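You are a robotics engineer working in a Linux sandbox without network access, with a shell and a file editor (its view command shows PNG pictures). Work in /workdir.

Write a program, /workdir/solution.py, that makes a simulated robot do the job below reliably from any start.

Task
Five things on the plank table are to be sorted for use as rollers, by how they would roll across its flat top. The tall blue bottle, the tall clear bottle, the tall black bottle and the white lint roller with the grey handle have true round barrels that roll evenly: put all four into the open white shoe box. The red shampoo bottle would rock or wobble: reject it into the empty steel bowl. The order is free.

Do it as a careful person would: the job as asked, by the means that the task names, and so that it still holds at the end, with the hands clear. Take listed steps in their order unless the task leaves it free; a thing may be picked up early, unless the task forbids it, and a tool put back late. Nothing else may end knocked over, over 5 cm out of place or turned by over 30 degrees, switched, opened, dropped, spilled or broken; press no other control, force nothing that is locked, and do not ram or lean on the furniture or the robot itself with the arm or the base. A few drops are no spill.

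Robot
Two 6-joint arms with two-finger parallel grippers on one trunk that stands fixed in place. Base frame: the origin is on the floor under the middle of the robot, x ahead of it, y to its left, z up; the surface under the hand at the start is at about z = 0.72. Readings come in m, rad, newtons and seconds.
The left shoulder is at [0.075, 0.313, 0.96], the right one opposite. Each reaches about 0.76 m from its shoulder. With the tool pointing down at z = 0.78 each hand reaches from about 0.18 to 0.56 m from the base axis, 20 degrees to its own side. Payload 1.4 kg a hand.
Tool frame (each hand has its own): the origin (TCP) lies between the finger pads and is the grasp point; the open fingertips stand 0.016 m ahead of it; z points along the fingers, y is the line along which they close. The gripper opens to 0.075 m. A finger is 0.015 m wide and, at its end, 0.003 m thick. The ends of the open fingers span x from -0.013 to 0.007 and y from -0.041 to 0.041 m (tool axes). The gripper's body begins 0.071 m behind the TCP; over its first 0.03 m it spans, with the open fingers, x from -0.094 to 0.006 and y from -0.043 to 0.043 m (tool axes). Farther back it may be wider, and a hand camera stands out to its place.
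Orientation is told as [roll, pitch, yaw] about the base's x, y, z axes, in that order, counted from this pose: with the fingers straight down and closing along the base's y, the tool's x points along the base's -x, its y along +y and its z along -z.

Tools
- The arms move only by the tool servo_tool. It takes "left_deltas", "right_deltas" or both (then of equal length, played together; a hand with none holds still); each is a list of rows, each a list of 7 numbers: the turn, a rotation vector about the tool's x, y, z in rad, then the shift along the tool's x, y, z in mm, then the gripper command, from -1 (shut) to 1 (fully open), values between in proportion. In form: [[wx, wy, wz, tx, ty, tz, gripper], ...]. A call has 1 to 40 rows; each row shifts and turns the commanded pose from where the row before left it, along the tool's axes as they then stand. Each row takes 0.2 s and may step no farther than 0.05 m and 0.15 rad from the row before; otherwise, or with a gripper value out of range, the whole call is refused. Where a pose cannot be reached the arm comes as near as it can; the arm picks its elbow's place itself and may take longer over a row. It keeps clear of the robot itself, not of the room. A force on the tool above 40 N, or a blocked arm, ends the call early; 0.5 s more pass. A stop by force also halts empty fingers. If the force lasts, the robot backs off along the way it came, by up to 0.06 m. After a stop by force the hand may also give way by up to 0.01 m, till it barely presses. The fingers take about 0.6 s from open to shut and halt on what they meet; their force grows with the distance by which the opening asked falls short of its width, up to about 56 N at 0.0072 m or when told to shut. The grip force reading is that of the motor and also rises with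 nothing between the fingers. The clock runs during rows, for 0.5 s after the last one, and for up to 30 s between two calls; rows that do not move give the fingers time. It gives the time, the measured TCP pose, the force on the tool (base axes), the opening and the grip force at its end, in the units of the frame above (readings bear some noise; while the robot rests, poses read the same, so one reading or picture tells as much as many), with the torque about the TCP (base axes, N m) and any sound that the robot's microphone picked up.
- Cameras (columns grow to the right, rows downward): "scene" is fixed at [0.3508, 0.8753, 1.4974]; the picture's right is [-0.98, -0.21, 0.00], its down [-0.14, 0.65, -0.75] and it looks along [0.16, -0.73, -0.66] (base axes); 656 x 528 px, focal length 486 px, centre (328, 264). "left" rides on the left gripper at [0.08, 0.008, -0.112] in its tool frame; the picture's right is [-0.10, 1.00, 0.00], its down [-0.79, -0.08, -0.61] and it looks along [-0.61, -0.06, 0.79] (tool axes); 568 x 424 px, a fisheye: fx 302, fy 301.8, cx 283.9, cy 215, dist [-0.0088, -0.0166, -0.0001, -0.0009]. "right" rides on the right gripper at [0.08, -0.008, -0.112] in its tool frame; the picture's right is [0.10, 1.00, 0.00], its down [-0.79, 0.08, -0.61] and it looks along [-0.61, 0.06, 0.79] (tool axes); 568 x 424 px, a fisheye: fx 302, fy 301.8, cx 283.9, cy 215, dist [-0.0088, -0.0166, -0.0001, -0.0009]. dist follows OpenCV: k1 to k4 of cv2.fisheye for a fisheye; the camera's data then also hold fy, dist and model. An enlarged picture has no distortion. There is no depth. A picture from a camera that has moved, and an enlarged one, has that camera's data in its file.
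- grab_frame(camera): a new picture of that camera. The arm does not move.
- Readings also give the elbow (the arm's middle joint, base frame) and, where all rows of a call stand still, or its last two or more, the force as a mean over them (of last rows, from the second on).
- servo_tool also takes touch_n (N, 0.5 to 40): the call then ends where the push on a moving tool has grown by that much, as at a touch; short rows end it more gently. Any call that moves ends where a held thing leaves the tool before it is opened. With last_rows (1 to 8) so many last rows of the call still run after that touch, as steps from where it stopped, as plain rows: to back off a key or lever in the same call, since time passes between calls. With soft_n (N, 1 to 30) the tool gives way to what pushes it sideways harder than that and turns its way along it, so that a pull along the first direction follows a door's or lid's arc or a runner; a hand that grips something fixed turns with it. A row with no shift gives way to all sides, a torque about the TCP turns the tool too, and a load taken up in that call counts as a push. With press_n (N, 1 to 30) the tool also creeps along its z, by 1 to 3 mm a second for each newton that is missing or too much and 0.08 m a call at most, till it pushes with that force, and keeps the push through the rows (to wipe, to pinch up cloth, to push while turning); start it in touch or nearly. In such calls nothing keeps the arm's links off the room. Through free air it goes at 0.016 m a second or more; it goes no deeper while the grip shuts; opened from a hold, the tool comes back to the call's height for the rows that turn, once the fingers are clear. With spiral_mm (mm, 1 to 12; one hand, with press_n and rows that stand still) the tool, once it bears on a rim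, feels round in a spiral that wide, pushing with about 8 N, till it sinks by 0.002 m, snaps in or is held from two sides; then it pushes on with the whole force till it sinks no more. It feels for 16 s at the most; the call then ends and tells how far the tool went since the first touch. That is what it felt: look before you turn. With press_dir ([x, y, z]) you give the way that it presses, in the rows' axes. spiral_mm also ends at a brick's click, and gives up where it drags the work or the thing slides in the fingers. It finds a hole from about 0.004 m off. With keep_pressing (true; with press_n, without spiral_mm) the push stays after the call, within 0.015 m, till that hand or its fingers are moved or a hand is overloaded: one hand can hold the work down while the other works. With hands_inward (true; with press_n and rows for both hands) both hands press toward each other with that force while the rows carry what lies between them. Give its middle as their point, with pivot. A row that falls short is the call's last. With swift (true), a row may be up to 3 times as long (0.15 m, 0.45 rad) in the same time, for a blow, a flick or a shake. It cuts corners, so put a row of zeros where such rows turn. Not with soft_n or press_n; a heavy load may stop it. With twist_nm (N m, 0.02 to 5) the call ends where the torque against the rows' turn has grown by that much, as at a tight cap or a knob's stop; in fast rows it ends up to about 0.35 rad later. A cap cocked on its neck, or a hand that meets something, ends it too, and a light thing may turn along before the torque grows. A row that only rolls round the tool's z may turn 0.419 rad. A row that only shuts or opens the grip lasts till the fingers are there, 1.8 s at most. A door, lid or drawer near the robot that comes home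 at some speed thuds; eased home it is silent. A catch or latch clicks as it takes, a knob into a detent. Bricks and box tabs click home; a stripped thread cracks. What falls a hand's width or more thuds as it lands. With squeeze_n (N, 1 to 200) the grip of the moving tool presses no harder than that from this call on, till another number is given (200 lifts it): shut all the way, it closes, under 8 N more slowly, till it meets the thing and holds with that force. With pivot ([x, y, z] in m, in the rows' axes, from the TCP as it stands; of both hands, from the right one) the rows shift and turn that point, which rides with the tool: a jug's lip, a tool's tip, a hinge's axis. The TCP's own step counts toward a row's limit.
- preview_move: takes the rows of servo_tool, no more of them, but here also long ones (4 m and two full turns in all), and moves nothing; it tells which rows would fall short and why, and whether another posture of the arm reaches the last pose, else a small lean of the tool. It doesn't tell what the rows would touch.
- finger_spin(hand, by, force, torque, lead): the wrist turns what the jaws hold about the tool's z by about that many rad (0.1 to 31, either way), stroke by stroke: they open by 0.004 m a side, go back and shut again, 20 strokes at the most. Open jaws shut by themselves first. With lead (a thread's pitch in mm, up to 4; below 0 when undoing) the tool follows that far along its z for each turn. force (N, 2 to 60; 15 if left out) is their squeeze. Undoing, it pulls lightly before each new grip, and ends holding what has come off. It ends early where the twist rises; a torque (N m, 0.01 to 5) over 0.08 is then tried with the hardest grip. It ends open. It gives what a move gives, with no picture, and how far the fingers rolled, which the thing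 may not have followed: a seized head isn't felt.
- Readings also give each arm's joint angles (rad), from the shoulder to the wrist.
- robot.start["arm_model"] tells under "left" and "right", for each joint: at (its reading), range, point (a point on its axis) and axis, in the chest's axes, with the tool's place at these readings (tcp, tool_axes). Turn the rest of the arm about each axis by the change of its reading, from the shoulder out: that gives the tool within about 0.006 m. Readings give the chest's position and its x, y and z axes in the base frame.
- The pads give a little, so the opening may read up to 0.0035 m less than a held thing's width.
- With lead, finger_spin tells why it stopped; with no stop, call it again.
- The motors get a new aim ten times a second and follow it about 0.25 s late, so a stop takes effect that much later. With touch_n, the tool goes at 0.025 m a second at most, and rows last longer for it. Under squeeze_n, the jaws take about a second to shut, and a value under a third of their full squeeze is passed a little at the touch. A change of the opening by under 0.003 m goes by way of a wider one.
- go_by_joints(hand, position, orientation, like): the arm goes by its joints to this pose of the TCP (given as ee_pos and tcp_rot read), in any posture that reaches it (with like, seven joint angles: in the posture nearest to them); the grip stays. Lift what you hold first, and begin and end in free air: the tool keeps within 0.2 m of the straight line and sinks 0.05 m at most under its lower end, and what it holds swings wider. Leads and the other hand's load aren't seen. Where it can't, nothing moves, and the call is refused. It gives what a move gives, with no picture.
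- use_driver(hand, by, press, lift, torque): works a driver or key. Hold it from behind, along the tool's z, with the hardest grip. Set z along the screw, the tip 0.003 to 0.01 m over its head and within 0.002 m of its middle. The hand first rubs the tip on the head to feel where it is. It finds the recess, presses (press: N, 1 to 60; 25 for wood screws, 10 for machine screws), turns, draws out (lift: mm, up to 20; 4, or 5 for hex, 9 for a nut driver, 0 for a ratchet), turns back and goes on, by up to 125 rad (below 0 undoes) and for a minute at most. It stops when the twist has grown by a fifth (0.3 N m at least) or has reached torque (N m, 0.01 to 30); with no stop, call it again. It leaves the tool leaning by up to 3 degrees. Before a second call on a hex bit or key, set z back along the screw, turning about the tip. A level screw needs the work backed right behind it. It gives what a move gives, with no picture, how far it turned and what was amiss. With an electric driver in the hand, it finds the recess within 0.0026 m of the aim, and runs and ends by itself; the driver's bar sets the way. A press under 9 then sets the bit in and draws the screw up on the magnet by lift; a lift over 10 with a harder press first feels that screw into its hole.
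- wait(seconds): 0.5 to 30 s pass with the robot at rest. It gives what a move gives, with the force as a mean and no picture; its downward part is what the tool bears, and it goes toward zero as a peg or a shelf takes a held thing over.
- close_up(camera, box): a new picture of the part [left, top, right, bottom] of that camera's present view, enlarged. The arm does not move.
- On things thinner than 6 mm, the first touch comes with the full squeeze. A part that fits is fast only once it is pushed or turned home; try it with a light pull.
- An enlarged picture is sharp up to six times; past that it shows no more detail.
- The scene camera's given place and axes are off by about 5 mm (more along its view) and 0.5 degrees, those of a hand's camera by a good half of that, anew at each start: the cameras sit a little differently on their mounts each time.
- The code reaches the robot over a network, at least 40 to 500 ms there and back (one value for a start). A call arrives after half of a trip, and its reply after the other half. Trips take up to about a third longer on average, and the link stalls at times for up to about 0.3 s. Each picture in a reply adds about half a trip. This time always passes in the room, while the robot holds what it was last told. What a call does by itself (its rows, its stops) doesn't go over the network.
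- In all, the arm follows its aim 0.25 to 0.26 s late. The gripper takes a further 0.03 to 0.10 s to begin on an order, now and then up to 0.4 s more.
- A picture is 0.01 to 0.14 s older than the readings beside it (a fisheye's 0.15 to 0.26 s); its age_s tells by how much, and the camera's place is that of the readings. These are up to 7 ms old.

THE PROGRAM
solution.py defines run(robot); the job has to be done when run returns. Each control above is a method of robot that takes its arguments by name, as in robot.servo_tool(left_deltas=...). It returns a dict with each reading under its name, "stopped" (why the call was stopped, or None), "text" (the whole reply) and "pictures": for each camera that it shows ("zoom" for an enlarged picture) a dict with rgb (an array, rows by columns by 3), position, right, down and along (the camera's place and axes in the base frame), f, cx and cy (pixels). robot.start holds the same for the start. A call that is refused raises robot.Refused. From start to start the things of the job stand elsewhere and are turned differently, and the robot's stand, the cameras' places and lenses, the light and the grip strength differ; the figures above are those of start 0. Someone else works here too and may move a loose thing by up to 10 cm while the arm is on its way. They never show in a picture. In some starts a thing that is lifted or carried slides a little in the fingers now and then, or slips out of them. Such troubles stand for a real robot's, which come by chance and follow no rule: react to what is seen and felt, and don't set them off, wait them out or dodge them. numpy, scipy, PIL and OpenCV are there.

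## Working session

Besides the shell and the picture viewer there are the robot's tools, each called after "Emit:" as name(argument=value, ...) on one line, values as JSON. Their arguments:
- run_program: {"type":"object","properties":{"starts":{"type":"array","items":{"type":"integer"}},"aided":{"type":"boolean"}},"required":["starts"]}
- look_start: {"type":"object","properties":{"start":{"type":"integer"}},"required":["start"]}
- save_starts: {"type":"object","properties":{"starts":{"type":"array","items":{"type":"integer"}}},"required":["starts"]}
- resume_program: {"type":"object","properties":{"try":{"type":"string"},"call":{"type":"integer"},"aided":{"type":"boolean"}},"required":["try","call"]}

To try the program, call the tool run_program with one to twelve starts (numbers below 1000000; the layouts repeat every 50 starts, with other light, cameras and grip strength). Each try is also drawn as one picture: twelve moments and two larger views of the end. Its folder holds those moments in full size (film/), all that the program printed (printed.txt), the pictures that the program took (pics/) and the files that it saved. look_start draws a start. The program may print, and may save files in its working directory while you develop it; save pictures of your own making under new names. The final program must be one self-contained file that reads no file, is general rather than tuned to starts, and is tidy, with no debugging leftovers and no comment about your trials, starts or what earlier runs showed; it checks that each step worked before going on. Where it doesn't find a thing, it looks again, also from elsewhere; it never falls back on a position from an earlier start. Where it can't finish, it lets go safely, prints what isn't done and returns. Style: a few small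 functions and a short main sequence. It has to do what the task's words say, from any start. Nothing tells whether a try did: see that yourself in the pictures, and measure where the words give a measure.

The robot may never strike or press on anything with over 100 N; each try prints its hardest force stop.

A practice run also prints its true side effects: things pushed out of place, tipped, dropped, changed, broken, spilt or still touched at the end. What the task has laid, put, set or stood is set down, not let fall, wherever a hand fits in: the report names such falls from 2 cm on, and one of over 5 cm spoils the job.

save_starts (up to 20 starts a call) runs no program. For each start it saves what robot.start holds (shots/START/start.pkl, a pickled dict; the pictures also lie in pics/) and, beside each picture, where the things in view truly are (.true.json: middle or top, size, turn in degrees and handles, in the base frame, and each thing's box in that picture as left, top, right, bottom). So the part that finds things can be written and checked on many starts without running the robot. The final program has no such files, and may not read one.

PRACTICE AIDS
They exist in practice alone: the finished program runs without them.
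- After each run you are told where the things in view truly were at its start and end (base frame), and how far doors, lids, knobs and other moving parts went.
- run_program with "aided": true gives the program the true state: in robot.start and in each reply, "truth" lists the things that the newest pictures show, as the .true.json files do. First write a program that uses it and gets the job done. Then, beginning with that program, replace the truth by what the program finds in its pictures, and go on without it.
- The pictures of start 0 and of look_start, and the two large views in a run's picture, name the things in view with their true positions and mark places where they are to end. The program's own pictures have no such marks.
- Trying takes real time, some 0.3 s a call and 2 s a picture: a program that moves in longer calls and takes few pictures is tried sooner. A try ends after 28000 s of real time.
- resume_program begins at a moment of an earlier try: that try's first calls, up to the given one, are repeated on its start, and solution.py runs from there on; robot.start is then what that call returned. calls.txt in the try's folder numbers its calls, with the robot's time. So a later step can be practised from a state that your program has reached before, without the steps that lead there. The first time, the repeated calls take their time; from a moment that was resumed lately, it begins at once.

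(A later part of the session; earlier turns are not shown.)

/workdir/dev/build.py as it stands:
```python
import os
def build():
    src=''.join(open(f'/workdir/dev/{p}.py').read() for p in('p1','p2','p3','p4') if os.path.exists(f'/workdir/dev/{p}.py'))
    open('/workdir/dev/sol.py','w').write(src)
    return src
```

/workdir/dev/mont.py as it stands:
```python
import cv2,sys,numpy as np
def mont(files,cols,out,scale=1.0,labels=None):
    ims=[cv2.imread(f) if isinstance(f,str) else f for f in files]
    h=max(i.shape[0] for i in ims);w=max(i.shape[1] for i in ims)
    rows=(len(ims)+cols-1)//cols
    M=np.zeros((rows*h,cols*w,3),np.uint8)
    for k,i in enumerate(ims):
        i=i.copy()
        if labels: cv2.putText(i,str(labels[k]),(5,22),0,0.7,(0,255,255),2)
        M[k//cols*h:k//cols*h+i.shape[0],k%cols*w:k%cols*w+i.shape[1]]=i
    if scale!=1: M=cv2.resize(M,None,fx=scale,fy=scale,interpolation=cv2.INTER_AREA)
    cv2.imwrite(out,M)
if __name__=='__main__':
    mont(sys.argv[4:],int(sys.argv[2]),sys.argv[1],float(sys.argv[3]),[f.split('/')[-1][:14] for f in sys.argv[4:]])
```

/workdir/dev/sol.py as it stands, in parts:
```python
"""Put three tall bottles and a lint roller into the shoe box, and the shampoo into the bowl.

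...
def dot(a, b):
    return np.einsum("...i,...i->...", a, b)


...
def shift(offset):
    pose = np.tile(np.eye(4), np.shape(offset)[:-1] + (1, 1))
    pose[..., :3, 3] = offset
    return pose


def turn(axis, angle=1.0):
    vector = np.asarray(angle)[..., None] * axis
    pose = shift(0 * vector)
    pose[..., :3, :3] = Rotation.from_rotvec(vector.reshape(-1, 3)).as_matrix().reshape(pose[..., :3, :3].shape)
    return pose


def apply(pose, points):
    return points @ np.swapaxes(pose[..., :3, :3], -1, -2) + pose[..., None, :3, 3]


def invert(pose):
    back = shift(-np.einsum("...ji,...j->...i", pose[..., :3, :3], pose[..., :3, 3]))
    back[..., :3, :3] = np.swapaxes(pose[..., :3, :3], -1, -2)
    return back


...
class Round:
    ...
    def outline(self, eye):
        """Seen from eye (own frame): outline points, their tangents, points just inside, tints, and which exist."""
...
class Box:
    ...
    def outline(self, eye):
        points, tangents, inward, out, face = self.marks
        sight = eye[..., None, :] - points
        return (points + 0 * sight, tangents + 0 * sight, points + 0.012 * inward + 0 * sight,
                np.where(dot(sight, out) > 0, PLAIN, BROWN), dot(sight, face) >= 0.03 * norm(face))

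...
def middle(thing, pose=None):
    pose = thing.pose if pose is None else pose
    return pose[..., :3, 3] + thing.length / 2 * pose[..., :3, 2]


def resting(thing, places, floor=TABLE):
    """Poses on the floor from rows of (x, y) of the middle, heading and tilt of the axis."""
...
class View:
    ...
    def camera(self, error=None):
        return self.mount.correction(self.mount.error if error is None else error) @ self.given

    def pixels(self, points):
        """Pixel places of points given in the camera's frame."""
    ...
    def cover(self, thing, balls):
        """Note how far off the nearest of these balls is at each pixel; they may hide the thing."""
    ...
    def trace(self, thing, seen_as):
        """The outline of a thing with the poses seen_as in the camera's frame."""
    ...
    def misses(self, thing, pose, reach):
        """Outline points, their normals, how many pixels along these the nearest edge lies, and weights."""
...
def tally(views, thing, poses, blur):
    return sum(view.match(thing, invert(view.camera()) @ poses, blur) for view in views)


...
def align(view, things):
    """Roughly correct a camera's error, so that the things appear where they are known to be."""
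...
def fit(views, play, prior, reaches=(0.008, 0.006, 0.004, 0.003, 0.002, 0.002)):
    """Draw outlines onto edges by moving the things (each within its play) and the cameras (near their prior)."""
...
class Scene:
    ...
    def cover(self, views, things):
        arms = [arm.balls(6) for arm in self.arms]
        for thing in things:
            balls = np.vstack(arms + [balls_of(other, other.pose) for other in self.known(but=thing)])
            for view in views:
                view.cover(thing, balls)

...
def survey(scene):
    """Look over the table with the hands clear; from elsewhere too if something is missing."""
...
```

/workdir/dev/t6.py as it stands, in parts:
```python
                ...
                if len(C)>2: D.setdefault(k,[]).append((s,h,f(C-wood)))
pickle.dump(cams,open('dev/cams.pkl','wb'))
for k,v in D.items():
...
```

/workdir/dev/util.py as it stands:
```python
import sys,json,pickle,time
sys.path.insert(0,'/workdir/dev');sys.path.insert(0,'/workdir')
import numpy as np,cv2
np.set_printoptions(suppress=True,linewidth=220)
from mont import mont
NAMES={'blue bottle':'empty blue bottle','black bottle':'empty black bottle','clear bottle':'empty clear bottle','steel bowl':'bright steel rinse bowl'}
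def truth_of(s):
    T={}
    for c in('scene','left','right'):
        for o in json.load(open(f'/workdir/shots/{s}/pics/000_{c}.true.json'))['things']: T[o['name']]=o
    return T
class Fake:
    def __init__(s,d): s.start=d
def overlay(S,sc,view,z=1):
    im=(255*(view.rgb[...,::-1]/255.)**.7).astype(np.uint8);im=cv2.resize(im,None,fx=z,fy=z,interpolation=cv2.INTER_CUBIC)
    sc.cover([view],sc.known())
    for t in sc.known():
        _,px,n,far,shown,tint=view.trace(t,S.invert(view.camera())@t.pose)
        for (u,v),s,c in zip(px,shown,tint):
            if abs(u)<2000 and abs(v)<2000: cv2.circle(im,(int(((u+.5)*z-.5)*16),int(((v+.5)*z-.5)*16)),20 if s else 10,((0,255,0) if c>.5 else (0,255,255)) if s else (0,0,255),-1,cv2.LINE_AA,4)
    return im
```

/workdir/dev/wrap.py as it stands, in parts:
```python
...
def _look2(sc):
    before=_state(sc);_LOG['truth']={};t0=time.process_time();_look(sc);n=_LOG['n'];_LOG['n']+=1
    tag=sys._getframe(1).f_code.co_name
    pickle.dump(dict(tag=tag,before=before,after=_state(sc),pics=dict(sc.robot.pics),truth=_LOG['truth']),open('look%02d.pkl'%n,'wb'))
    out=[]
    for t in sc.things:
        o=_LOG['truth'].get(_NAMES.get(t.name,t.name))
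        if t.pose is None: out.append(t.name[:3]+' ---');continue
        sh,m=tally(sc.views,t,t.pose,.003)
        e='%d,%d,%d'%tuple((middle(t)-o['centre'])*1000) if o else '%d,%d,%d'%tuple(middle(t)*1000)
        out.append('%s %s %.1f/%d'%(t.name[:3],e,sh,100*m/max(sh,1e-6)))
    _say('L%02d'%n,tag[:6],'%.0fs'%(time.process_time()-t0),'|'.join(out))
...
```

```bash
cd /workdir/dev; cat >> util.py <<'EOF'
def true_pose(S,t,o):
    c=np.array(o['centre']);y=np.radians(o['yaw'])
    if t.name=='lint roller': return S.resting(t,np.array([c[0],c[1],y+np.pi,np.pi/2]))
    return S.shift([c[0],c[1],.72])@S.turn(S.Z,y if t.name=='shoe box' else 0.)
def restore(S,start,st,only_readings=False):
    import copy
    sc=S.Scene(Fake(start));by={t.name:t for t in sc.things}
    for m in sc.mounts:
        for k,v in st['mounts'][m.name].items():
            if not only_readings or k in('reading','width','aim','opening'): setattr(m,k,copy.deepcopy(v))
    if not only_readings:
        for t in sc.things:
            t.pose=st['poses'][t.name]
            for k,v in st.get('extra',{}).get(t.name,{}).items(): setattr(t,k,v)
        sc.held=by.get(st['held']);sc.holder={a.name:a for a in sc.arms}.get(st['holder']);sc.in_hand=st['in_hand'];sc.clutter=st['clutter'];sc.edge=st['edge']
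    return sc
def report(S,sc,T):
    out=[]
    for t in sc.things:
        o=T.get(NAMES.get(t.name,t.name))
        if t.pose is None: out.append(t.name[:3]+' ---');continue
        sh,m=S.tally(sc.views,t,t.pose,.003)
        e='%d,%d'%tuple((S.middle(t)-o['centre'])[:2]*1000) if o else '?'
        out.append('%s %s %.1f/%d'%(t.name[:3],e,sh,100*m/max(sh,1e-6)))
    return '|'.join(out)
def surveys():
    import glob
    out=[]
    for f in sorted(glob.glob('/workdir/runs/008*/survey.pkl')):
        start,data=pickle.load(open(f,'rb'));s=int(f.split('start')[1].split('/')[0])
        out.append((s,start,data,truth_of(s%50)))
    for f in sorted(glob.glob('/workdir/runs/*/look00.pkl')):
        s=int(f.split('start')[1].split('/')[0])
        if s not in [o[0] for o in out] and s%50<30: out.append((s,pickle.load(open(f.replace('look00','start'),'rb')),[pickle.load(open(f,'rb'))],truth_of(s%50)))
    return out
EOF
cat > t12.py <<'EOF'
from util import *
from build import build;build()
import sol as S
res={};ims=[];cams={}
for s,start,data,T in surveys():
    for n,d in enumerate(data):
        sc=restore(S,start,d['before'],True)
        for t in sc.things: t.pose=true_pose(S,t,T[NAMES.get(t.name,t.name)])
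        V=[S.View(d['pics'][m.name],m) for m in sc.mounts];sc.views=V
        prior={m:m.error.copy() for m in sc.mounts}
        for k in range(2):
            sc.cover(V,sc.things)
            for v in V:
                if k==0: v.mount.error=S.align(v,sc.things)
            S.fit(V,{t:np.full(6,1e-5) for t in sc.things},prior)
        cams[s,n]=[m.error.copy() for m in sc.mounts]
        if n==0:
            print(s,'scene err',(sc.mounts[0].error*1000).round(0),report(S,sc,T))
            ims+=[overlay(S,sc,V[1],2)[:620,100:1036],overlay(S,sc,V[2],2)[:620,100:1036]]
        for v in V[1:]:
            for t in sc.things:
                pts,nrm,miss,w=v.misses(t,t.pose,.003)
                _,px,_,far,sh,ti=v.trace(t,S.invert(v.camera())@t.pose)
                inner=t.outline((S.invert(t.pose)@v.camera())[:3,3])[2]
                sg=np.sign(S.dot(px-v.pixels(S.apply(S.invert(v.camera())@t.pose,inner)),nrm))
                res.setdefault(t.name,[]).append([miss*sg*far/302*1000,w,sh,ti*sh])
pickle.dump(cams,open('cams.pkl','wb'))
for t in sc.things:
    r=np.array(res[t.name]);m=(r[:,0]*r[:,1]).sum(0)/(r[:,1].sum(0)+1e-9);ti=r[:,3].sum(0)/(r[:,2].sum(0)+1e-9)
    if t is sc.box: print(t.name,m.round(1)[r[:,2].mean(0)>.2],(ti*10).astype(int)[r[:,2].mean(0)>.2]);continue
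    key=[(round(h*1000),int(e)) for h,e in zip(t.marks[0],t.marks[3])]
    print(t.name,' '.join('%d%s:%.1f(%d)'%(k[0],'se'[abs(k[1])],np.mean([m[i] for i in range(len(key)) if key[i]==k]),10*np.mean([ti[i] for i in range(len(key)) if key[i]==k])) for k in dict.fromkeys(key)))
mont(ims[:4],2,'m1.png',1)
EOF
python3 t12.py
```

```text
1 scene err [ 2.  2.  1. -3.  4.  3.] blu 0,0 2.6/86|red 0,0 2.5/72|ste 0,0 2.8/97|sho 0,0 1.4/81|bla 0,0 2.5/77|lin 0,0 2.9/73|cle 0,0 2.2/75
11 scene err [ 7.  5.  3.  2. -1.  5.] blu 0,0 2.5/93|red 0,0 3.0/81|ste 0,0 3.0/95|sho 0,0 1.5/80|bla 0,0 2.0/72|lin 0,0 1.8/63|cle 0,0 1.8/76
15 scene err [-5.  0. -1. -0.  0. -0.] blu 0,0 2.0/92|red 0,0 2.0/72|ste 0,0 3.0/95|sho 0,0 1.6/79|bla 0,0 2.0/62|lin 0,0 2.2/68|cle 0,0 2.5/77
16 scene err [-2.  4.  7. -2. -4.  4.] blu 0,0 2.5/91|red 0,0 2.6/71|ste 0,0 2.6/94|sho 0,0 1.7/83|bla 0,0 3.0/64|lin 0,0 2.3/70|cle 0,0 2.5/82
19 scene err [ 3. -1. -9.  3.  5. -1.] blu 0,0 2.2/92|red 0,0 1.8/78|ste 0,0 2.9/93|sho 0,0 1.4/80|bla 0,0 2.5/76|lin 0,0 2.6/67|cle 0,0 2.0/85
21 scene err [ 1.  6.  5.  2.  2. -3.] blu 0,0 2.3/93|red 0,0 2.5/81|ste 0,0 3.0/94|sho 0,0 1.6/80|bla 0,0 2.8/69|lin 0,0 1.6/76|cle 0,0 2.3/81
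22 scene err [-3. -4. -2.  3. -3. -3.] blu 0,0 2.4/94|red 0,0 2.6/84|ste 0,0 3.0/93|sho 0,0 1.6/77|bla 0,0 2.8/71|lin 0,0 1.5/81|cle 0,0 2.2/80
23 scene err [ 3.  5.  4.  3. -1.  4.] blu 0,0 2.6/93|red 0,0 2.5/88|ste 0,0 2.9/97|sho 0,0 1.3/86|bla 0,0 2.3/70|lin 0,0 1.3/79|cle 0,0 2.2/78
24 scene err [3. 5. 1. 5. 1. 2.] blu 0,0 2.6/93|red 0,0 3.0/84|ste 0,0 2.9/95|sho 0,0 1.5/82|bla 0,0 2.2/70|lin 0,0 2.1/66|cle 0,0 2.1/79
25 scene err [-3. -5.  2.  2.  1. -3.] blu 0,0 2.6/93|red 0,0 2.6/79|ste 0,0 3.0/93|sho 0,0 1.5/81|bla 0,0 1.9/68|lin 0,0 2.6/70|cle 0,0 2.4/78
10 scene err [-4.  0. -5.  3.  1. -3.] blu 0,0 2.2/91|red 0,0 2.1/81|ste 0,0 3.0/97|sho 0,0 1.7/82|bla 0,0 2.6/71|lin 0,0 2.8/69|cle 0,0 2.6/78
2 scene err [-5.  6.  4.  1. -2.  2.] blu 0,0 2.4/89|red 0,0 1.8/89|ste 0,0 3.0/95|sho 0,0 1.4/78|bla 0,0 1.8/67|lin 0,0 2.2/70|cle 0,0 2.3/82
4 scene err [-3. -3.  0.  9.  6. -1.] blu 0,0 2.5/89|red 0,0 2.2/78|ste 0,0 2.8/95|sho 0,0 1.7/80|bla 0,0 2.2/75|lin 0,0 2.2/72|cle 0,0 2.5/82
blue bottle 12s:0.0(9) 26s:0.1(9) 40s:-0.1(9) 55s:0.2(9) 69s:0.2(9) 83s:0.1(9) 97s:0.1(9) 111s:-0.2(9) 125s:-0.1(9) 140s:-0.2(9) 154s:-0.2(9) 168s:1.7(9) 182s:1.5(9) 196s:0.7(9) 210s:0.1(9) 225s:-0.3(9) 1e:0.6(9) 241e:-0.3(9)
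red shampoo bottle 12s:-0.5(9) 21s:-0.4(9) 30s:-0.4(9) 39s:-0.4(9) 48s:-0.4(8) 56s:-0.3(8) 65s:-0.3(9) 74s:-0.3(9) 83s:-0.4(9) 92s:-0.4(9) 101s:-0.6(9) 110s:-0.0(9) 119s:0.2(9) 127s:0.5(9) 136s:-0.3(9) 145s:-0.1(8) 1e:0.2(9) 151e:-0.4(9)
steel bowl 54e:0.1(9) 54e:0.2(9)
shoe box [ 0.   0.3  0.4  0.4  0.6  0.1 -0.4 -0.3 -0.1 -0.7 -0.4 -0.3 -0.1  0.6  0.4  0.1  0.1  0.1  0.1  0.   0.2  0.3  0.3  0.4  0.3 -0.7 -0.7 -1.1 -0.6  0.2  0.2 -0.1 -0.1 -0.1  0.   0.1  0.1  0.5  0.4  0.3  0.1  0.3 -0.2
 -0.2 -0.2  0.1 -0.4 -0.5 -0.3  0.   0.   0.6  0.5  0.5  0.4  0.3  0.6  0.7  0.6  0.5  0.6] [9 9 9 9 9 5 9 9 9 9 9 9 9 9 9 9 9 9 9 9 9 9 9 9 9 9 9 9 9 9 9 9 9 9 9 9 8 9 9 9 9 9 8 9 9 9 9 9 9 9 9 9 9 9 9 9 9 9 9 9 9]
black bottle 12s:-0.6(5) 25s:-0.5(6) 38s:-0.8(6) 51s:-0.5(7) 64s:-0.8(7) 77s:-0.6(7) 90s:-0.6(7) 103s:-0.6(8) 116s:-0.5(8) 129s:-0.7(8) 142s:-0.5(9) 155s:0.3(9) 168s:0.0(9) 181s:-0.4(9) 194s:0.1(9) 207s:-0.3(9) 1e:0.4(6) 221e:-0.6(7)
lint roller 12s:0.3(9) 25s:0.4(9) 38s:0.4(8) 50s:0.4(8) 63s:0.4(9) 76s:0.4(8) 89s:0.4(8) 101s:0.2(6) 114s:-1.1(9) 127s:-1.4(9) 140s:-0.6(9) 152s:-0.2(9) 165s:-0.0(9) 178s:-0.2(9) 191s:-0.8(9) 203s:-0.1(9) 4e:0.8(7) 104e:-1.5(6)
clear bottle 12s:0.6(9) 24s:0.7(9) 36s:0.7(9) 47s:0.7(9) 59s:0.6(9) 71s:0.7(9) 83s:0.5(9) 95s:0.6(9) 107s:0.5(9) 118s:0.4(9) 130s:0.2(9) 142s:-0.1(9) 154s:-0.2(9) 166s:-0.2(9) 178s:0.7(9) 189s:0.1(9) 1e:1.3(9) 201e:-0.2(9)
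```

View /workdir/dev/m1.png

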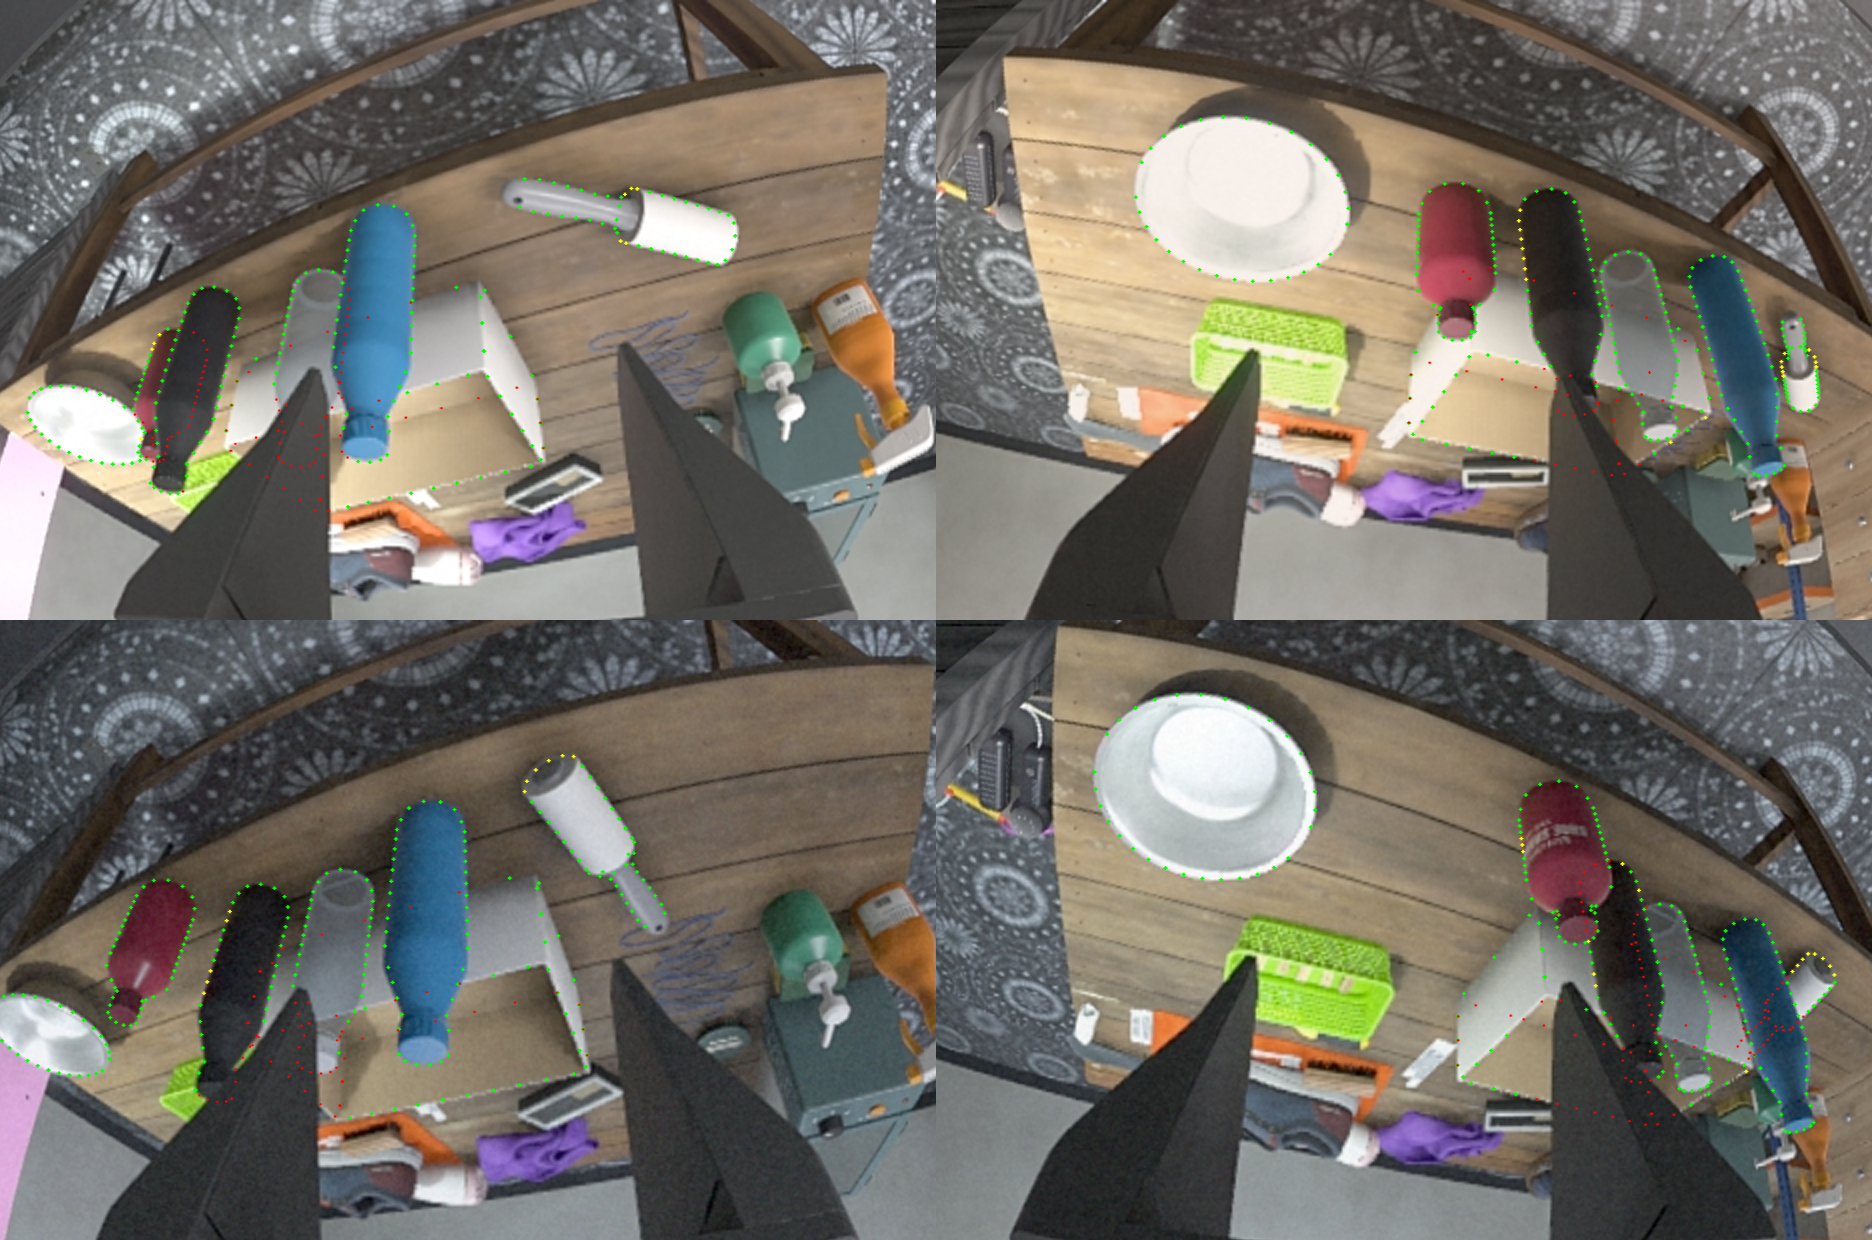

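```bash
cd /workdir/dev; ls; wc -l p1.py p2.py p3.py p4.py wrap.py util.py; cat p1.py
```

```text
base.py
build.py
cal.py
calls.py
cams.pkl
e1.py
kin.py
m1.png
m2.png
m3.png
mk.py
mont.py
o1.txt
o2.txt
p1.py
p2.py
p3.py
p4.py
sol.py
summ.py
t1.py
t10.py
t11.py
t12.py
t2.py
t3.py
t4.py
t5.py
t6.py
t7.py
t8.py
t9.py
util.py
wrap.py
  435 p1.py
  249 p2.py
  162 p3.py
  139 p4.py
   60 wrap.py
   56 util.py
 1101 total
"""Put three tall bottles and a lint roller into the shoe box, and the shampoo into the bowl.

The things are found by fitting their outlines to the pictures of all three cameras; the same
fit tells how far each arm truly is from its readings. Poses are 4 x 4 matrices in the base
frame, and most functions take whole arrays of them.
"""
import cv2
import numpy as np
from scipy.spatial.transform import Rotation

TABLE, FLOOR, BACK, FAR = 0.72, 0.004, 0.07, 0.04
AREA = (0.28, 0.92, -0.68, 0.68)
X, Y, Z = np.eye(3)
RANDOM = np.random.default_rng(0)


# ---------------------------------------------------------------- geometry

def dot(a, b):
    return np.einsum("...i,...i->...", a, b)


def norm(a):
    return np.sqrt(dot(a, a))


def unit(a):
    return a / (norm(a)[..., None] + 1e-9)


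def ramp(value, zero, one):
    return np.clip((value - zero) / (one - zero), 0, 1)


def grid(*axes):
    return np.stack(np.meshgrid(*axes, indexing="ij"), -1).reshape(-1, len(axes))


def shift(offset):
    pose = np.tile(np.eye(4), np.shape(offset)[:-1] + (1, 1))
    pose[..., :3, 3] = offset
    return pose


def turn(axis, angle=1.0):
    vector = np.asarray(angle)[..., None] * axis
    pose = shift(0 * vector)
    pose[..., :3, :3] = Rotation.from_rotvec(vector.reshape(-1, 3)).as_matrix().reshape(pose[..., :3, :3].shape)
    return pose


def apply(pose, points):
    return points @ np.swapaxes(pose[..., :3, :3], -1, -2) + pose[..., None, :3, 3]


def invert(pose):
    back = shift(-np.einsum("...ji,...j->...i", pose[..., :3, :3], pose[..., :3, 3]))
    back[..., :3, :3] = np.swapaxes(pose[..., :3, :3], -1, -2)
    return back


def nudge(pose, twist):
    """The pose turned about its own origin by twist[:3] and shifted by twist[3:] (base axes)."""
    moved = turn(twist[..., :3]) @ pose
    moved[..., :3, 3] = pose[..., :3, 3] + twist[..., 3:]
    return moved


def twist_between(start, end):
    rotation = end[..., :3, :3] @ np.swapaxes(start[..., :3, :3], -1, -2)
    return np.concatenate([Rotation.from_matrix(rotation).as_rotvec(), end[..., :3, 3] - start[..., :3, 3]], -1)


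def apart(start, end):
    """How far two poses are apart, a radian counting as 0.1 m."""
    return norm(twist_between(start, end) * np.repeat([0.1, 1], 3))


def climb(score, points, spread, rounds=4, keep=48):
    """Random search for the best point; score(points, fineness) may sharpen as the search narrows."""
    for step in range(rounds + 1):
        values = np.concatenate([score(part, 0.6 ** step) for part in np.array_split(points, len(points) // 4000 + 1)])
        best = points[np.argsort(-values)[:max(keep >> step, 4)]]
        noise = RANDOM.normal(size=(8 * keep, points.shape[1])) * 0.55 ** step
        points = np.vstack([best, np.resize(best, noise.shape) + noise @ spread])
    return best[0]


# ---------------------------------------------------------------- the things

BLUE, RED, BLACK, GREY, WHITE, PLAIN, BROWN, VIVID = range(8)


class Round:
    """A body of revolution about its z axis, with the origin under its foot.

    profile: (height, radius) from foot to top; tints: (height it begins at, tint);
    rims: (height, +1 or -1) of the circles that face up or down; holds: heights to grip it at.
    """

    def __init__(self, name, profile, tints, rims, holds=(), hollow=False):
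        self.name, self.holds, self.hollow, self.pose = name, holds, hollow, None
        self.heights, self.radii = np.array(profile).T
        self.length, self.width = self.heights[-1], self.radii.max()
        along = np.arange(0.012, self.length - 0.003, self.length / 17)
        slope = (self.radius(along + 0.002) - self.radius(along - 0.002)) / 0.004
        sides = [(h, s, side, 0) for h, s in zip(along, slope) for side in (-1, 1) if abs(s) < 1.2 and not hollow]
        arcs = [(h, 0, angle, end) for h, end in rims for angle in np.linspace(-1.35, 1.35, 15 if hollow else 6)]
        self.marks = np.array(sides + arcs).T
        self.tints = np.array([[tint for start, tint in tints if start <= h][-1] for h in self.marks[0]])
        steps = np.arange(0.012, self.length, 0.016)
        self.balls = np.array([(0, 0, h, self.radius(h)) for h in steps])
        if hollow:
            self.balls = np.array([(r * np.cos(a), r * np.sin(a), h - 0.008, 0.01) for a in np.arange(0, 6.28, 0.14)
                                   for h in (0.025, 0.04, self.length) for r in [self.radius(h) - 0.008]])

    def radius(self, height):
        return np.interp(height, self.heights, self.radii)

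    def outline(self, eye):
        """Seen from eye (own frame): outline points, their tangents, points just inside, tints, and which exist."""
        height, slope, angle, end = self.marks
        radius, over = self.radius(height), eye[..., 2:] - height
        cos = np.where(end, 0, (radius + slope * over) / (norm(eye[..., :2])[..., None] + 1e-6))
        angle = np.where(end, angle + np.pi * (end * over > 0), angle * np.arccos(np.clip(cos, -1, 1)))
        angle = angle + np.arctan2(eye[..., 1:2], eye[..., :1])
        out = np.stack([np.cos(angle), np.sin(angle), 0 * angle], -1)
        points = height[:, None] * Z + radius[:, None] * out
        tangents = np.where(end[:, None], out[..., [1, 0, 2]] * [-1, 1, 0], Z + slope[:, None] * out)
        return points, tangents, points - 0.007 * out - 0.004 * end[:, None] * Z, self.tints, np.abs(cos) < 0.9

    def contains(self, point):
        return norm(point[..., :2] - self.pose[:2, 3]) < 0.75 * self.width


class Box:
    """An open box with the origin under the middle of its floor."""

    hollow, heights, radii = True, 0.0, 0.0

    def __init__(self, name, size):
        self.name, self.pose, self.length = name, None, size[2]
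        self.half = np.array(size[:2]) / 2 - 0.002
        marks, balls = [], []
        for out in (X, Y, -X, -Y):
            along = np.cross(Z, out)
            wall, reach = out * (np.abs(out[:2]) @ self.half), np.abs(along[:2]) @ self.half
            for s in np.linspace(-0.9, 0.9, int(reach / 0.014)) * reach:
                marks.append((wall + s * along + self.length * Z, along, -Z, out, 0 * Z))
            for s in np.linspace(-0.85, 0.85, int(reach / 0.025)) * reach:
                marks.append((wall + 0.002 * out + s * along, along, Z, out, out))
            for side, h in grid([-1, 1], [0.025, 0.06, 0.095]):
                marks.append((wall + 0.002 * out + side * (reach + 0.002) * along + h * Z, Z, -side * along, out, out))
            balls += [(*(wall + s * along + h * Z), 0.005) for s, h in
                      grid(np.arange(-reach, reach, 0.009), np.linspace(0.004, self.length - 0.004, 13))]
        self.marks, self.balls = np.swapaxes(marks, 0, 1), np.array(balls)

    def outline(self, eye):
        points, tangents, inward, out, face = self.marks
        sight = eye[..., None, :] - points
        return (points + 0 * sight, tangents + 0 * sight, points + 0.012 * inward + 0 * sight,
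                np.where(dot(sight, out) > 0, PLAIN, BROWN), dot(sight, face) >= 0.03 * norm(face))

    def contains(self, point):
        return (np.abs((point - self.pose[:3, 3]) @ self.pose[:3, :2]) < self.half).all(-1)


def bottle(name, height, shoulder, radius, cap, tint):
    profile = [(0, radius - 0.003), (0.005, radius), (shoulder, radius), (height - 0.025, 0.0135),
               (height - 0.0215, 0.0135), (height - 0.021, cap), (height, cap)]
    return Round(name, profile, [(0, tint)], [(0.001, -1), (height, 1)], holds=[height - 0.011])


def lint_roller(name):
    profile = [(0, 0.014), (0.0039, 0.014), (0.004, 0.0255), (0.104, 0.0255), (0.1041, 0.016), (0.135, 0.0115),
               (0.165, 0.0135), (0.19, 0.0145), (0.207, 0.012), (0.217, 0.004)]
    return Round(name, profile, [(0, WHITE), (0.1041, GREY)], [(0.004, -1), (0.104, 1)], holds=[0.178, 0.07])


def middle(thing, pose=None):
    pose = thing.pose if pose is None else pose
    return pose[..., :3, 3] + thing.length / 2 * pose[..., :3, 2]


def resting(thing, places, floor=TABLE):
    """Poses on the floor from rows of (x, y) of the middle, heading and tilt of the axis."""
    tilt = places[..., 3:]
    pose = turn(Z, places[..., 2]) @ turn(Y, tilt[..., 0])
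    pose[..., :2, 3] = places[..., :2] - thing.length / 2 * pose[..., :2, 2]
    pose[..., 2, 3] = floor + (thing.radii * np.abs(np.sin(tilt)) - thing.heights * np.cos(tilt)).max(-1)
    return pose


def balls_of(thing, pose):
    centres = apply(pose, thing.balls[:, :3])
    return np.concatenate([centres, 0 * centres[..., :1] + thing.balls[:, 3:]], -1)


# ---------------------------------------------------------------- the arms' build

LINKS = [((0, 0, 0), Z), ((0.02, 0, 0), Y), ((0, 0, 0.264), Y), ((0, 0, 0.2522), Y), ((0, 0, 0.074), -X), ((0, 0, 0), Z)]
TCP = np.array([0.044, 0, 0.1662])
LIMITS = np.array([(-1.6, 1.6), (-1.4, 2.0), (0.25, 2.76), (-1.28, 1.76), (-1.4, 1.4), (-1.95, 1.95)])
OPEN = 0.075


def base_of(side):
    return np.array([0.06, 0.3 * side, 0.96])


def chain(side, joints):
    """The frames of the six joints and of the tool."""
    frames = [shift(base_of(side))]
    for k, (offset, axis) in enumerate(LINKS):
        frames.append(frames[-1] @ shift(offset) @ turn(axis, joints[..., k]))
    return frames[1:] + [frames[-1] @ shift(TCP)]


def joints_for(side, pose):
    wrist = pose[..., :3, 3] - pose[..., :3, :3] @ TCP - base_of(side)
    out, x, z = unit(wrist * [1, 1, 0]), pose[..., :3, 0], pose[..., :3, 2]
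    pitch = np.arctan2(dot(z, out), z[..., 2]) % (2 * np.pi)
    shoulder, upper, fore, hand = (norm(np.array(offset)) for offset, _ in LINKS[1:5])
    far, high = dot(wrist, out) - shoulder - hand * np.sin(pitch), wrist[..., 2] - hand * np.cos(pitch)
    bend = np.arccos(np.clip((far ** 2 + high ** 2 - upper ** 2 - fore ** 2) / (2 * upper * fore), -1, 1))
    lift = np.arctan2(far, high) - np.arctan2(fore * np.sin(bend), upper + fore * np.cos(bend))
    under = np.cos(pitch)[..., None] * out - np.sin(pitch)[..., None] * Z
    return np.stack([np.arctan2(out[..., 1], out[..., 0]), lift, bend, pitch - lift - bend,
                     np.arcsin(np.clip(dot(z, np.cross(Z, out)), -1, 1)),
                     np.arctan2(dot(np.cross(under, x), z), dot(under, x))], -1)


def slack(joints):
    return np.minimum(joints - LIMITS[:, 0], LIMITS[:, 1] - joints).min(-1)


def hand_balls(opening, steps):
    """Fingers, body and camera as balls (x, y, z, radius) in the tool's frame."""
    corners = np.array([(-0.001, 0.001, 0.01, 0.007), (-0.003, 0.006, -0.06, 0.011),
                        (-0.003, 0.024, -0.058, 0.011), (-0.086, 0.005, -0.064, 0.011)]) + [0, opening / 2, 0, 0]
    shares = grid(*[range(steps + 1)] * 4)
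    finger = shares[shares.sum(1) == steps] @ corners / steps
    body = [(x, y, -0.087, 0.02) for x, y in grid(np.linspace(-0.012, -0.076, steps), np.linspace(-0.03, 0.03, steps))]
    motor = [(-0.044, 0, z, 0.034) for z in (-0.12, -0.155, -0.19)]
    camera = [(0.01, 0, -0.117, 0.009), (0.034, 0, -0.116, 0.009), (0.056, 0, -0.115, 0.009), (0.084, 0, -0.117, 0.021)]
    return np.vstack([finger, finger * [1, -1, 1, 1], body, motor, camera])


def arm_balls(side, joints, opening, steps=3):
    frames = chain(side, joints)
    along = np.linspace(0, 0.26, 2 * steps)
    parts = [(frames[6], hand_balls(opening, steps)),
             (frames[3], np.array([(0, 0, 0, 0.042), (-0.05, 0, 0.074, 0.042)])),
             (frames[2], np.array([(-0.05 + 0.19 * s, 0, s, 0.038) for s in along])),
             (frames[1], np.array([(0, 0, s, 0.04) for s in along]))]
    centres = np.concatenate([apply(frame, balls[:, :3]) for frame, balls in parts], -2)
    return np.concatenate([centres, 0 * centres[..., :1] + np.vstack([balls[:, 3:] for _, balls in parts])], -1)


# ---------------------------------------------------------------- pictures

def tint_maps(rgb):
    """For each tint, how well each pixel fits it (0 to 1)."""
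    r, g, b = np.moveaxis(np.log(cv2.GaussianBlur(rgb, (0, 0), 1.3) + 8), -1, 0)
    light, warm, green = (r + g + b) / 3, r - b, g - (r + b) / 2
    neutral = (np.abs(warm) < 0.25) & (np.abs(green) < 0.1) & (light > 3.6)
    if neutral.any():
        warm, green = warm - np.median(warm[neutral]), green - np.median(green[neutral])
    plain = ramp(np.abs(warm), 0.36, 0.2) * ramp(np.abs(green), 0.22, 0.12)
    return np.stack([ramp(warm, -0.3, -0.6), ramp(green, -0.15, -0.3) * ramp(warm, 0, 0.2), plain * ramp(light, 4.4, 3.9),
                     plain * ramp(light, 3.6, 4.0), plain * ramp(light, 4.3, 4.8), plain * ramp(light, 3.2, 3.6),
                     ramp(warm, 0.05, 0.2) * ramp(np.abs(green), 0.25, 0.15),
                     (light > 3.3) & ((np.abs(green) > 0.2) | (np.abs(warm - 0.25) > 0.75))])


def contrast_channels(rgb):
    grey = rgb.mean(-1, keepdims=True)
    return grey + 2 * (rgb - grey)


def edge_maps(rgb):
    """At blurs of 1, 2, 4 ... pixels: the edges' direction, as cosine and sine of the doubled angle."""
    maps = []
    for blur in 2.0 ** np.arange(5):
        soft = cv2.GaussianBlur(contrast_channels(rgb), (0, 0), blur)
        dv, du = np.gradient(soft, axis=(0, 1)) * (blur / (soft.mean(-1, keepdims=True) + 25))
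        uu, vv, uv = dot(du, du), dot(dv, dv), dot(du, dv)
        maps.append(np.stack([uu - vv, 2 * uv], -1) / (uu + vv + 0.04 ** 2)[..., None])
    return np.stack(maps)


class Mount:
    """What carries a camera. error is how far it is off its reading; the fit narrows cov down."""

    def __init__(self, name, picture):
        self.name, self.anchor = name, shift(picture["position"])
        self.error, self.cov = np.zeros(6), np.diag([0.008] * 3 + [0.008] * 3) ** 2

    def correction(self, error):
        return nudge(self.anchor, error) @ invert(self.anchor)

    def loosen(self):
        self.cov = self.cov + np.diag([0.0005] * 6) ** 2


class View:
    def __init__(self, picture, mount):
        self.picture, self.mount, self.rgb = picture, mount, picture["rgb"].astype(np.float32)
        self.given = shift(picture["position"])
        self.given[:3, :3] = Rotation.from_matrix(np.transpose([picture[k] for k in ("right", "down", "along")])).as_matrix()
        self.tints, self.edges = tint_maps(self.rgb), edge_maps(self.rgb)
        self.sharp = cv2.GaussianBlur(contrast_channels(self.rgb), (0, 0), 0.8)
        self.size, self.depths = np.array(self.rgb.shape[1::-1]), {}

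    def camera(self, error=None):
        return self.mount.correction(self.mount.error if error is None else error) @ self.given

    def pixels(self, points):
        """Pixel places of points given in the camera's frame."""
        lens, points = self.picture, points.astype(np.float32)
        scale = 1 / np.maximum(points[..., 2], 1e-3)
        if lens.get("model") == "fisheye":
            off = norm(points[..., :2]) + 1e-9
            angle = np.arctan2(off, points[..., 2])
            bent = np.polyval(np.float32([*lens["dist"][::-1], 1]), np.minimum(angle, 1.2) ** 2)
            scale = angle * bent / off
        focal = np.float32([lens["f"], lens.get("fy", lens["f"])])
        return points[..., :2] * scale[..., None] * focal + np.float32([lens["cx"] - 0.5, lens["cy"] - 0.5])

    def index(self, pixels):
        return tuple(np.clip(pixels[..., k] + 0.5, 0, self.size[k] - 1).astype(int) for k in (1, 0))

    def cover(self, thing, balls):
        """Note how far off the nearest of these balls is at each pixel; they may hide the thing."""
        centres = apply(invert(self.camera()), balls[:, :3])
        far, depth = norm(centres), np.full(self.size[::-1], 9, np.float32)
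        spots, radii = self.pixels(centres), self.picture["f"] * balls[:, 3] / far
        for k in np.argsort(-far):
            if centres[k, 2] > 0.3 * far[k] and far[k] > 0.035:
                cv2.circle(depth, (int(spots[k, 0]), int(spots[k, 1])), int(1.08 * radii[k]) + 2, float(far[k]), -1)
        depth[:4] = depth[-4:] = depth[:, :4] = depth[:, -4:] = 0
        if self.picture.get("model") == "fisheye":
            cv2.circle(depth, (int(self.picture["cx"]), int(self.picture["cy"])), int(1.25 * self.picture["f"]),
                       0, int(0.4 * self.picture["f"]))
        self.depths[thing] = depth

    def trace(self, thing, seen_as):
        """The outline of a thing with the poses seen_as in the camera's frame."""
        points, tangents, inner, tints, exist = thing.outline(invert(seen_as)[..., :3, 3])
        spots = apply(seen_as, points)
        pixels, far = self.pixels(spots), norm(spots)
        normals = unit(self.pixels(apply(seen_as, points + 0.002 * tangents)) - pixels)[..., ::-1] * [1, -1]
        shown = exist & (self.depths[thing][self.index(pixels)] > far)
        return points, pixels, normals, far, shown, self.tints[(tints, *self.index(self.pixels(apply(seen_as, inner))))]

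    def match(self, thing, seen_as, blur):
        """How many outline points are in sight, and how many of them lie on an edge of the right tint."""
        _, pixels, normals, far, shown, tinted = self.trace(thing, seen_as)
        level = np.clip(np.log2(blur * self.picture["f"] / far) + 0.5, 0, 4).astype(int)
        edge = self.edges[(level, *self.index(pixels))]
        edge = edge[..., 0] * (normals[..., 0] ** 2 - normals[..., 1] ** 2) + edge[..., 1] * 2 * normals.prod(-1)
        return np.stack([shown.sum(-1), (shown * tinted * (0.25 + 0.75 * edge)).sum(-1)]) / shown.shape[-1]

    def misses(self, thing, pose, reach):
        """Outline points, their normals, how many pixels along these the nearest edge lies, and weights."""
        points, pixels, normals, far, shown, tinted = self.trace(thing, invert(self.camera()) @ pose)
        reach = np.clip(reach * self.picture["f"] / far, 250 * reach + 1.5, 1500 * reach + 2)
        steps = np.linspace(-1, 1, 33)
        line = pixels[:, None] + (reach[:, None] * steps)[..., None] * normals[:, None]
        ahead, behind = (cv2.remap(self.sharp, np.float32(line + s * normals[:, None]), None, cv2.INTER_LINEAR) for s in (0.8, -0.8))
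        rise = norm(ahead - behind)
        best = (rise * (1 - 0.5 * steps ** 2)).argmax(1)
        strength = (rise / ((ahead + behind).mean(-1) / 2 + 25))[np.arange(len(best)), best]
        weights = shown * (0.15 + 0.85 * tinted) * ramp(strength, 0.04, 0.2) * (1 - steps[best] ** 2) ** 2
        return points, normals, reach * steps[best], weights / (2.5 ** 2 + (0.0012 * self.picture["f"] / far) ** 2)


def tally(views, thing, poses, blur):
    return sum(view.match(thing, invert(view.camera()) @ poses, blur) for view in views)


def evidence(views, thing, poses, blur):
    """Above 0 where the pictures speak for the thing at these poses, below 0 where they speak against."""
    shown, matched = tally(views, thing, poses, blur)
    return matched - 0.35 * shown


def align(view, things):
    """Roughly correct a camera's error, so that the things appear where they are known to be."""
    mount = view.mount
    spread = np.linalg.cholesky(mount.cov).T

    def score(draws, fineness):
        back = invert(view.camera(mount.error + draws @ spread))
        shown, matched = sum(view.match(thing, back @ thing.pose, 0.01 * fineness) for thing in things)
        return matched - 0.35 * shown - 0.01 * dot(draws, draws)

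    size = len(spread)
    count = 300 if np.trace(mount.cov) < 0.003 else 4000
    draws = np.vstack([np.zeros(size), 1.2 * RANDOM.normal(size=(count, size))])
    return mount.error + climb(score, draws, 0.3 * np.eye(size), keep=24) @ spread


def fit(views, play, prior, reaches=(0.008, 0.006, 0.004, 0.003, 0.002, 0.002)):
    """Draw outlines onto edges by moving the things (each within its play) and the cameras (near their prior)."""
    owners = [view.mount for view in views] + list(play)
    covs = [view.mount.cov for view in views] + [np.diag(play[thing]) ** 2 for thing in play]
    ends = np.cumsum([len(cov) for cov in covs])
    part = {owner: slice(end - len(cov), end) for owner, cov, end in zip(owners, covs, ends)}
    stiffness, state = np.zeros((ends[-1], ends[-1])), np.zeros(ends[-1])
    for owner, cov in zip(owners, covs):
        stiffness[part[owner], part[owner]] = np.linalg.inv(cov)
    for view in views:
        state[part[view.mount]] = view.mount.error - prior[view.mount]
    for reach in reaches:
        normal, pull = stiffness.copy(), -stiffness @ state
        for view in views:
            mount = view.mount
            cameras = invert(view.camera(mount.error + 1e-3 * np.eye(len(mount.error) + 1, len(mount.error), -1)))
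            for thing in play:
                poses = nudge(thing.pose, state[part[thing]] + 1e-3 * np.eye(7, 6, -1))
                points, normals, misses, weights = view.misses(thing, poses[0], reach)
                slopes = np.zeros((len(state), len(points)))
                for owner, seen_as in ((mount, cameras @ poses[0]), (thing, cameras[0] @ poses)):
                    pixels = view.pixels(apply(seen_as, points))
                    slopes[part[owner]] = dot(pixels[1:] - pixels[0], normals) / 1e-3
                normal += slopes * weights @ slopes.T
                pull += slopes @ (weights * misses)
        state += np.linalg.solve(normal, pull)
        for view in views:
            view.mount.error = prior[view.mount] + state[part[view.mount]]
    for thing in play:
        thing.pose = nudge(thing.pose, state[part[thing]])
    cov = np.linalg.inv(normal)
    return {view.mount: cov[part[view.mount], part[view.mount]] for view in views}
```

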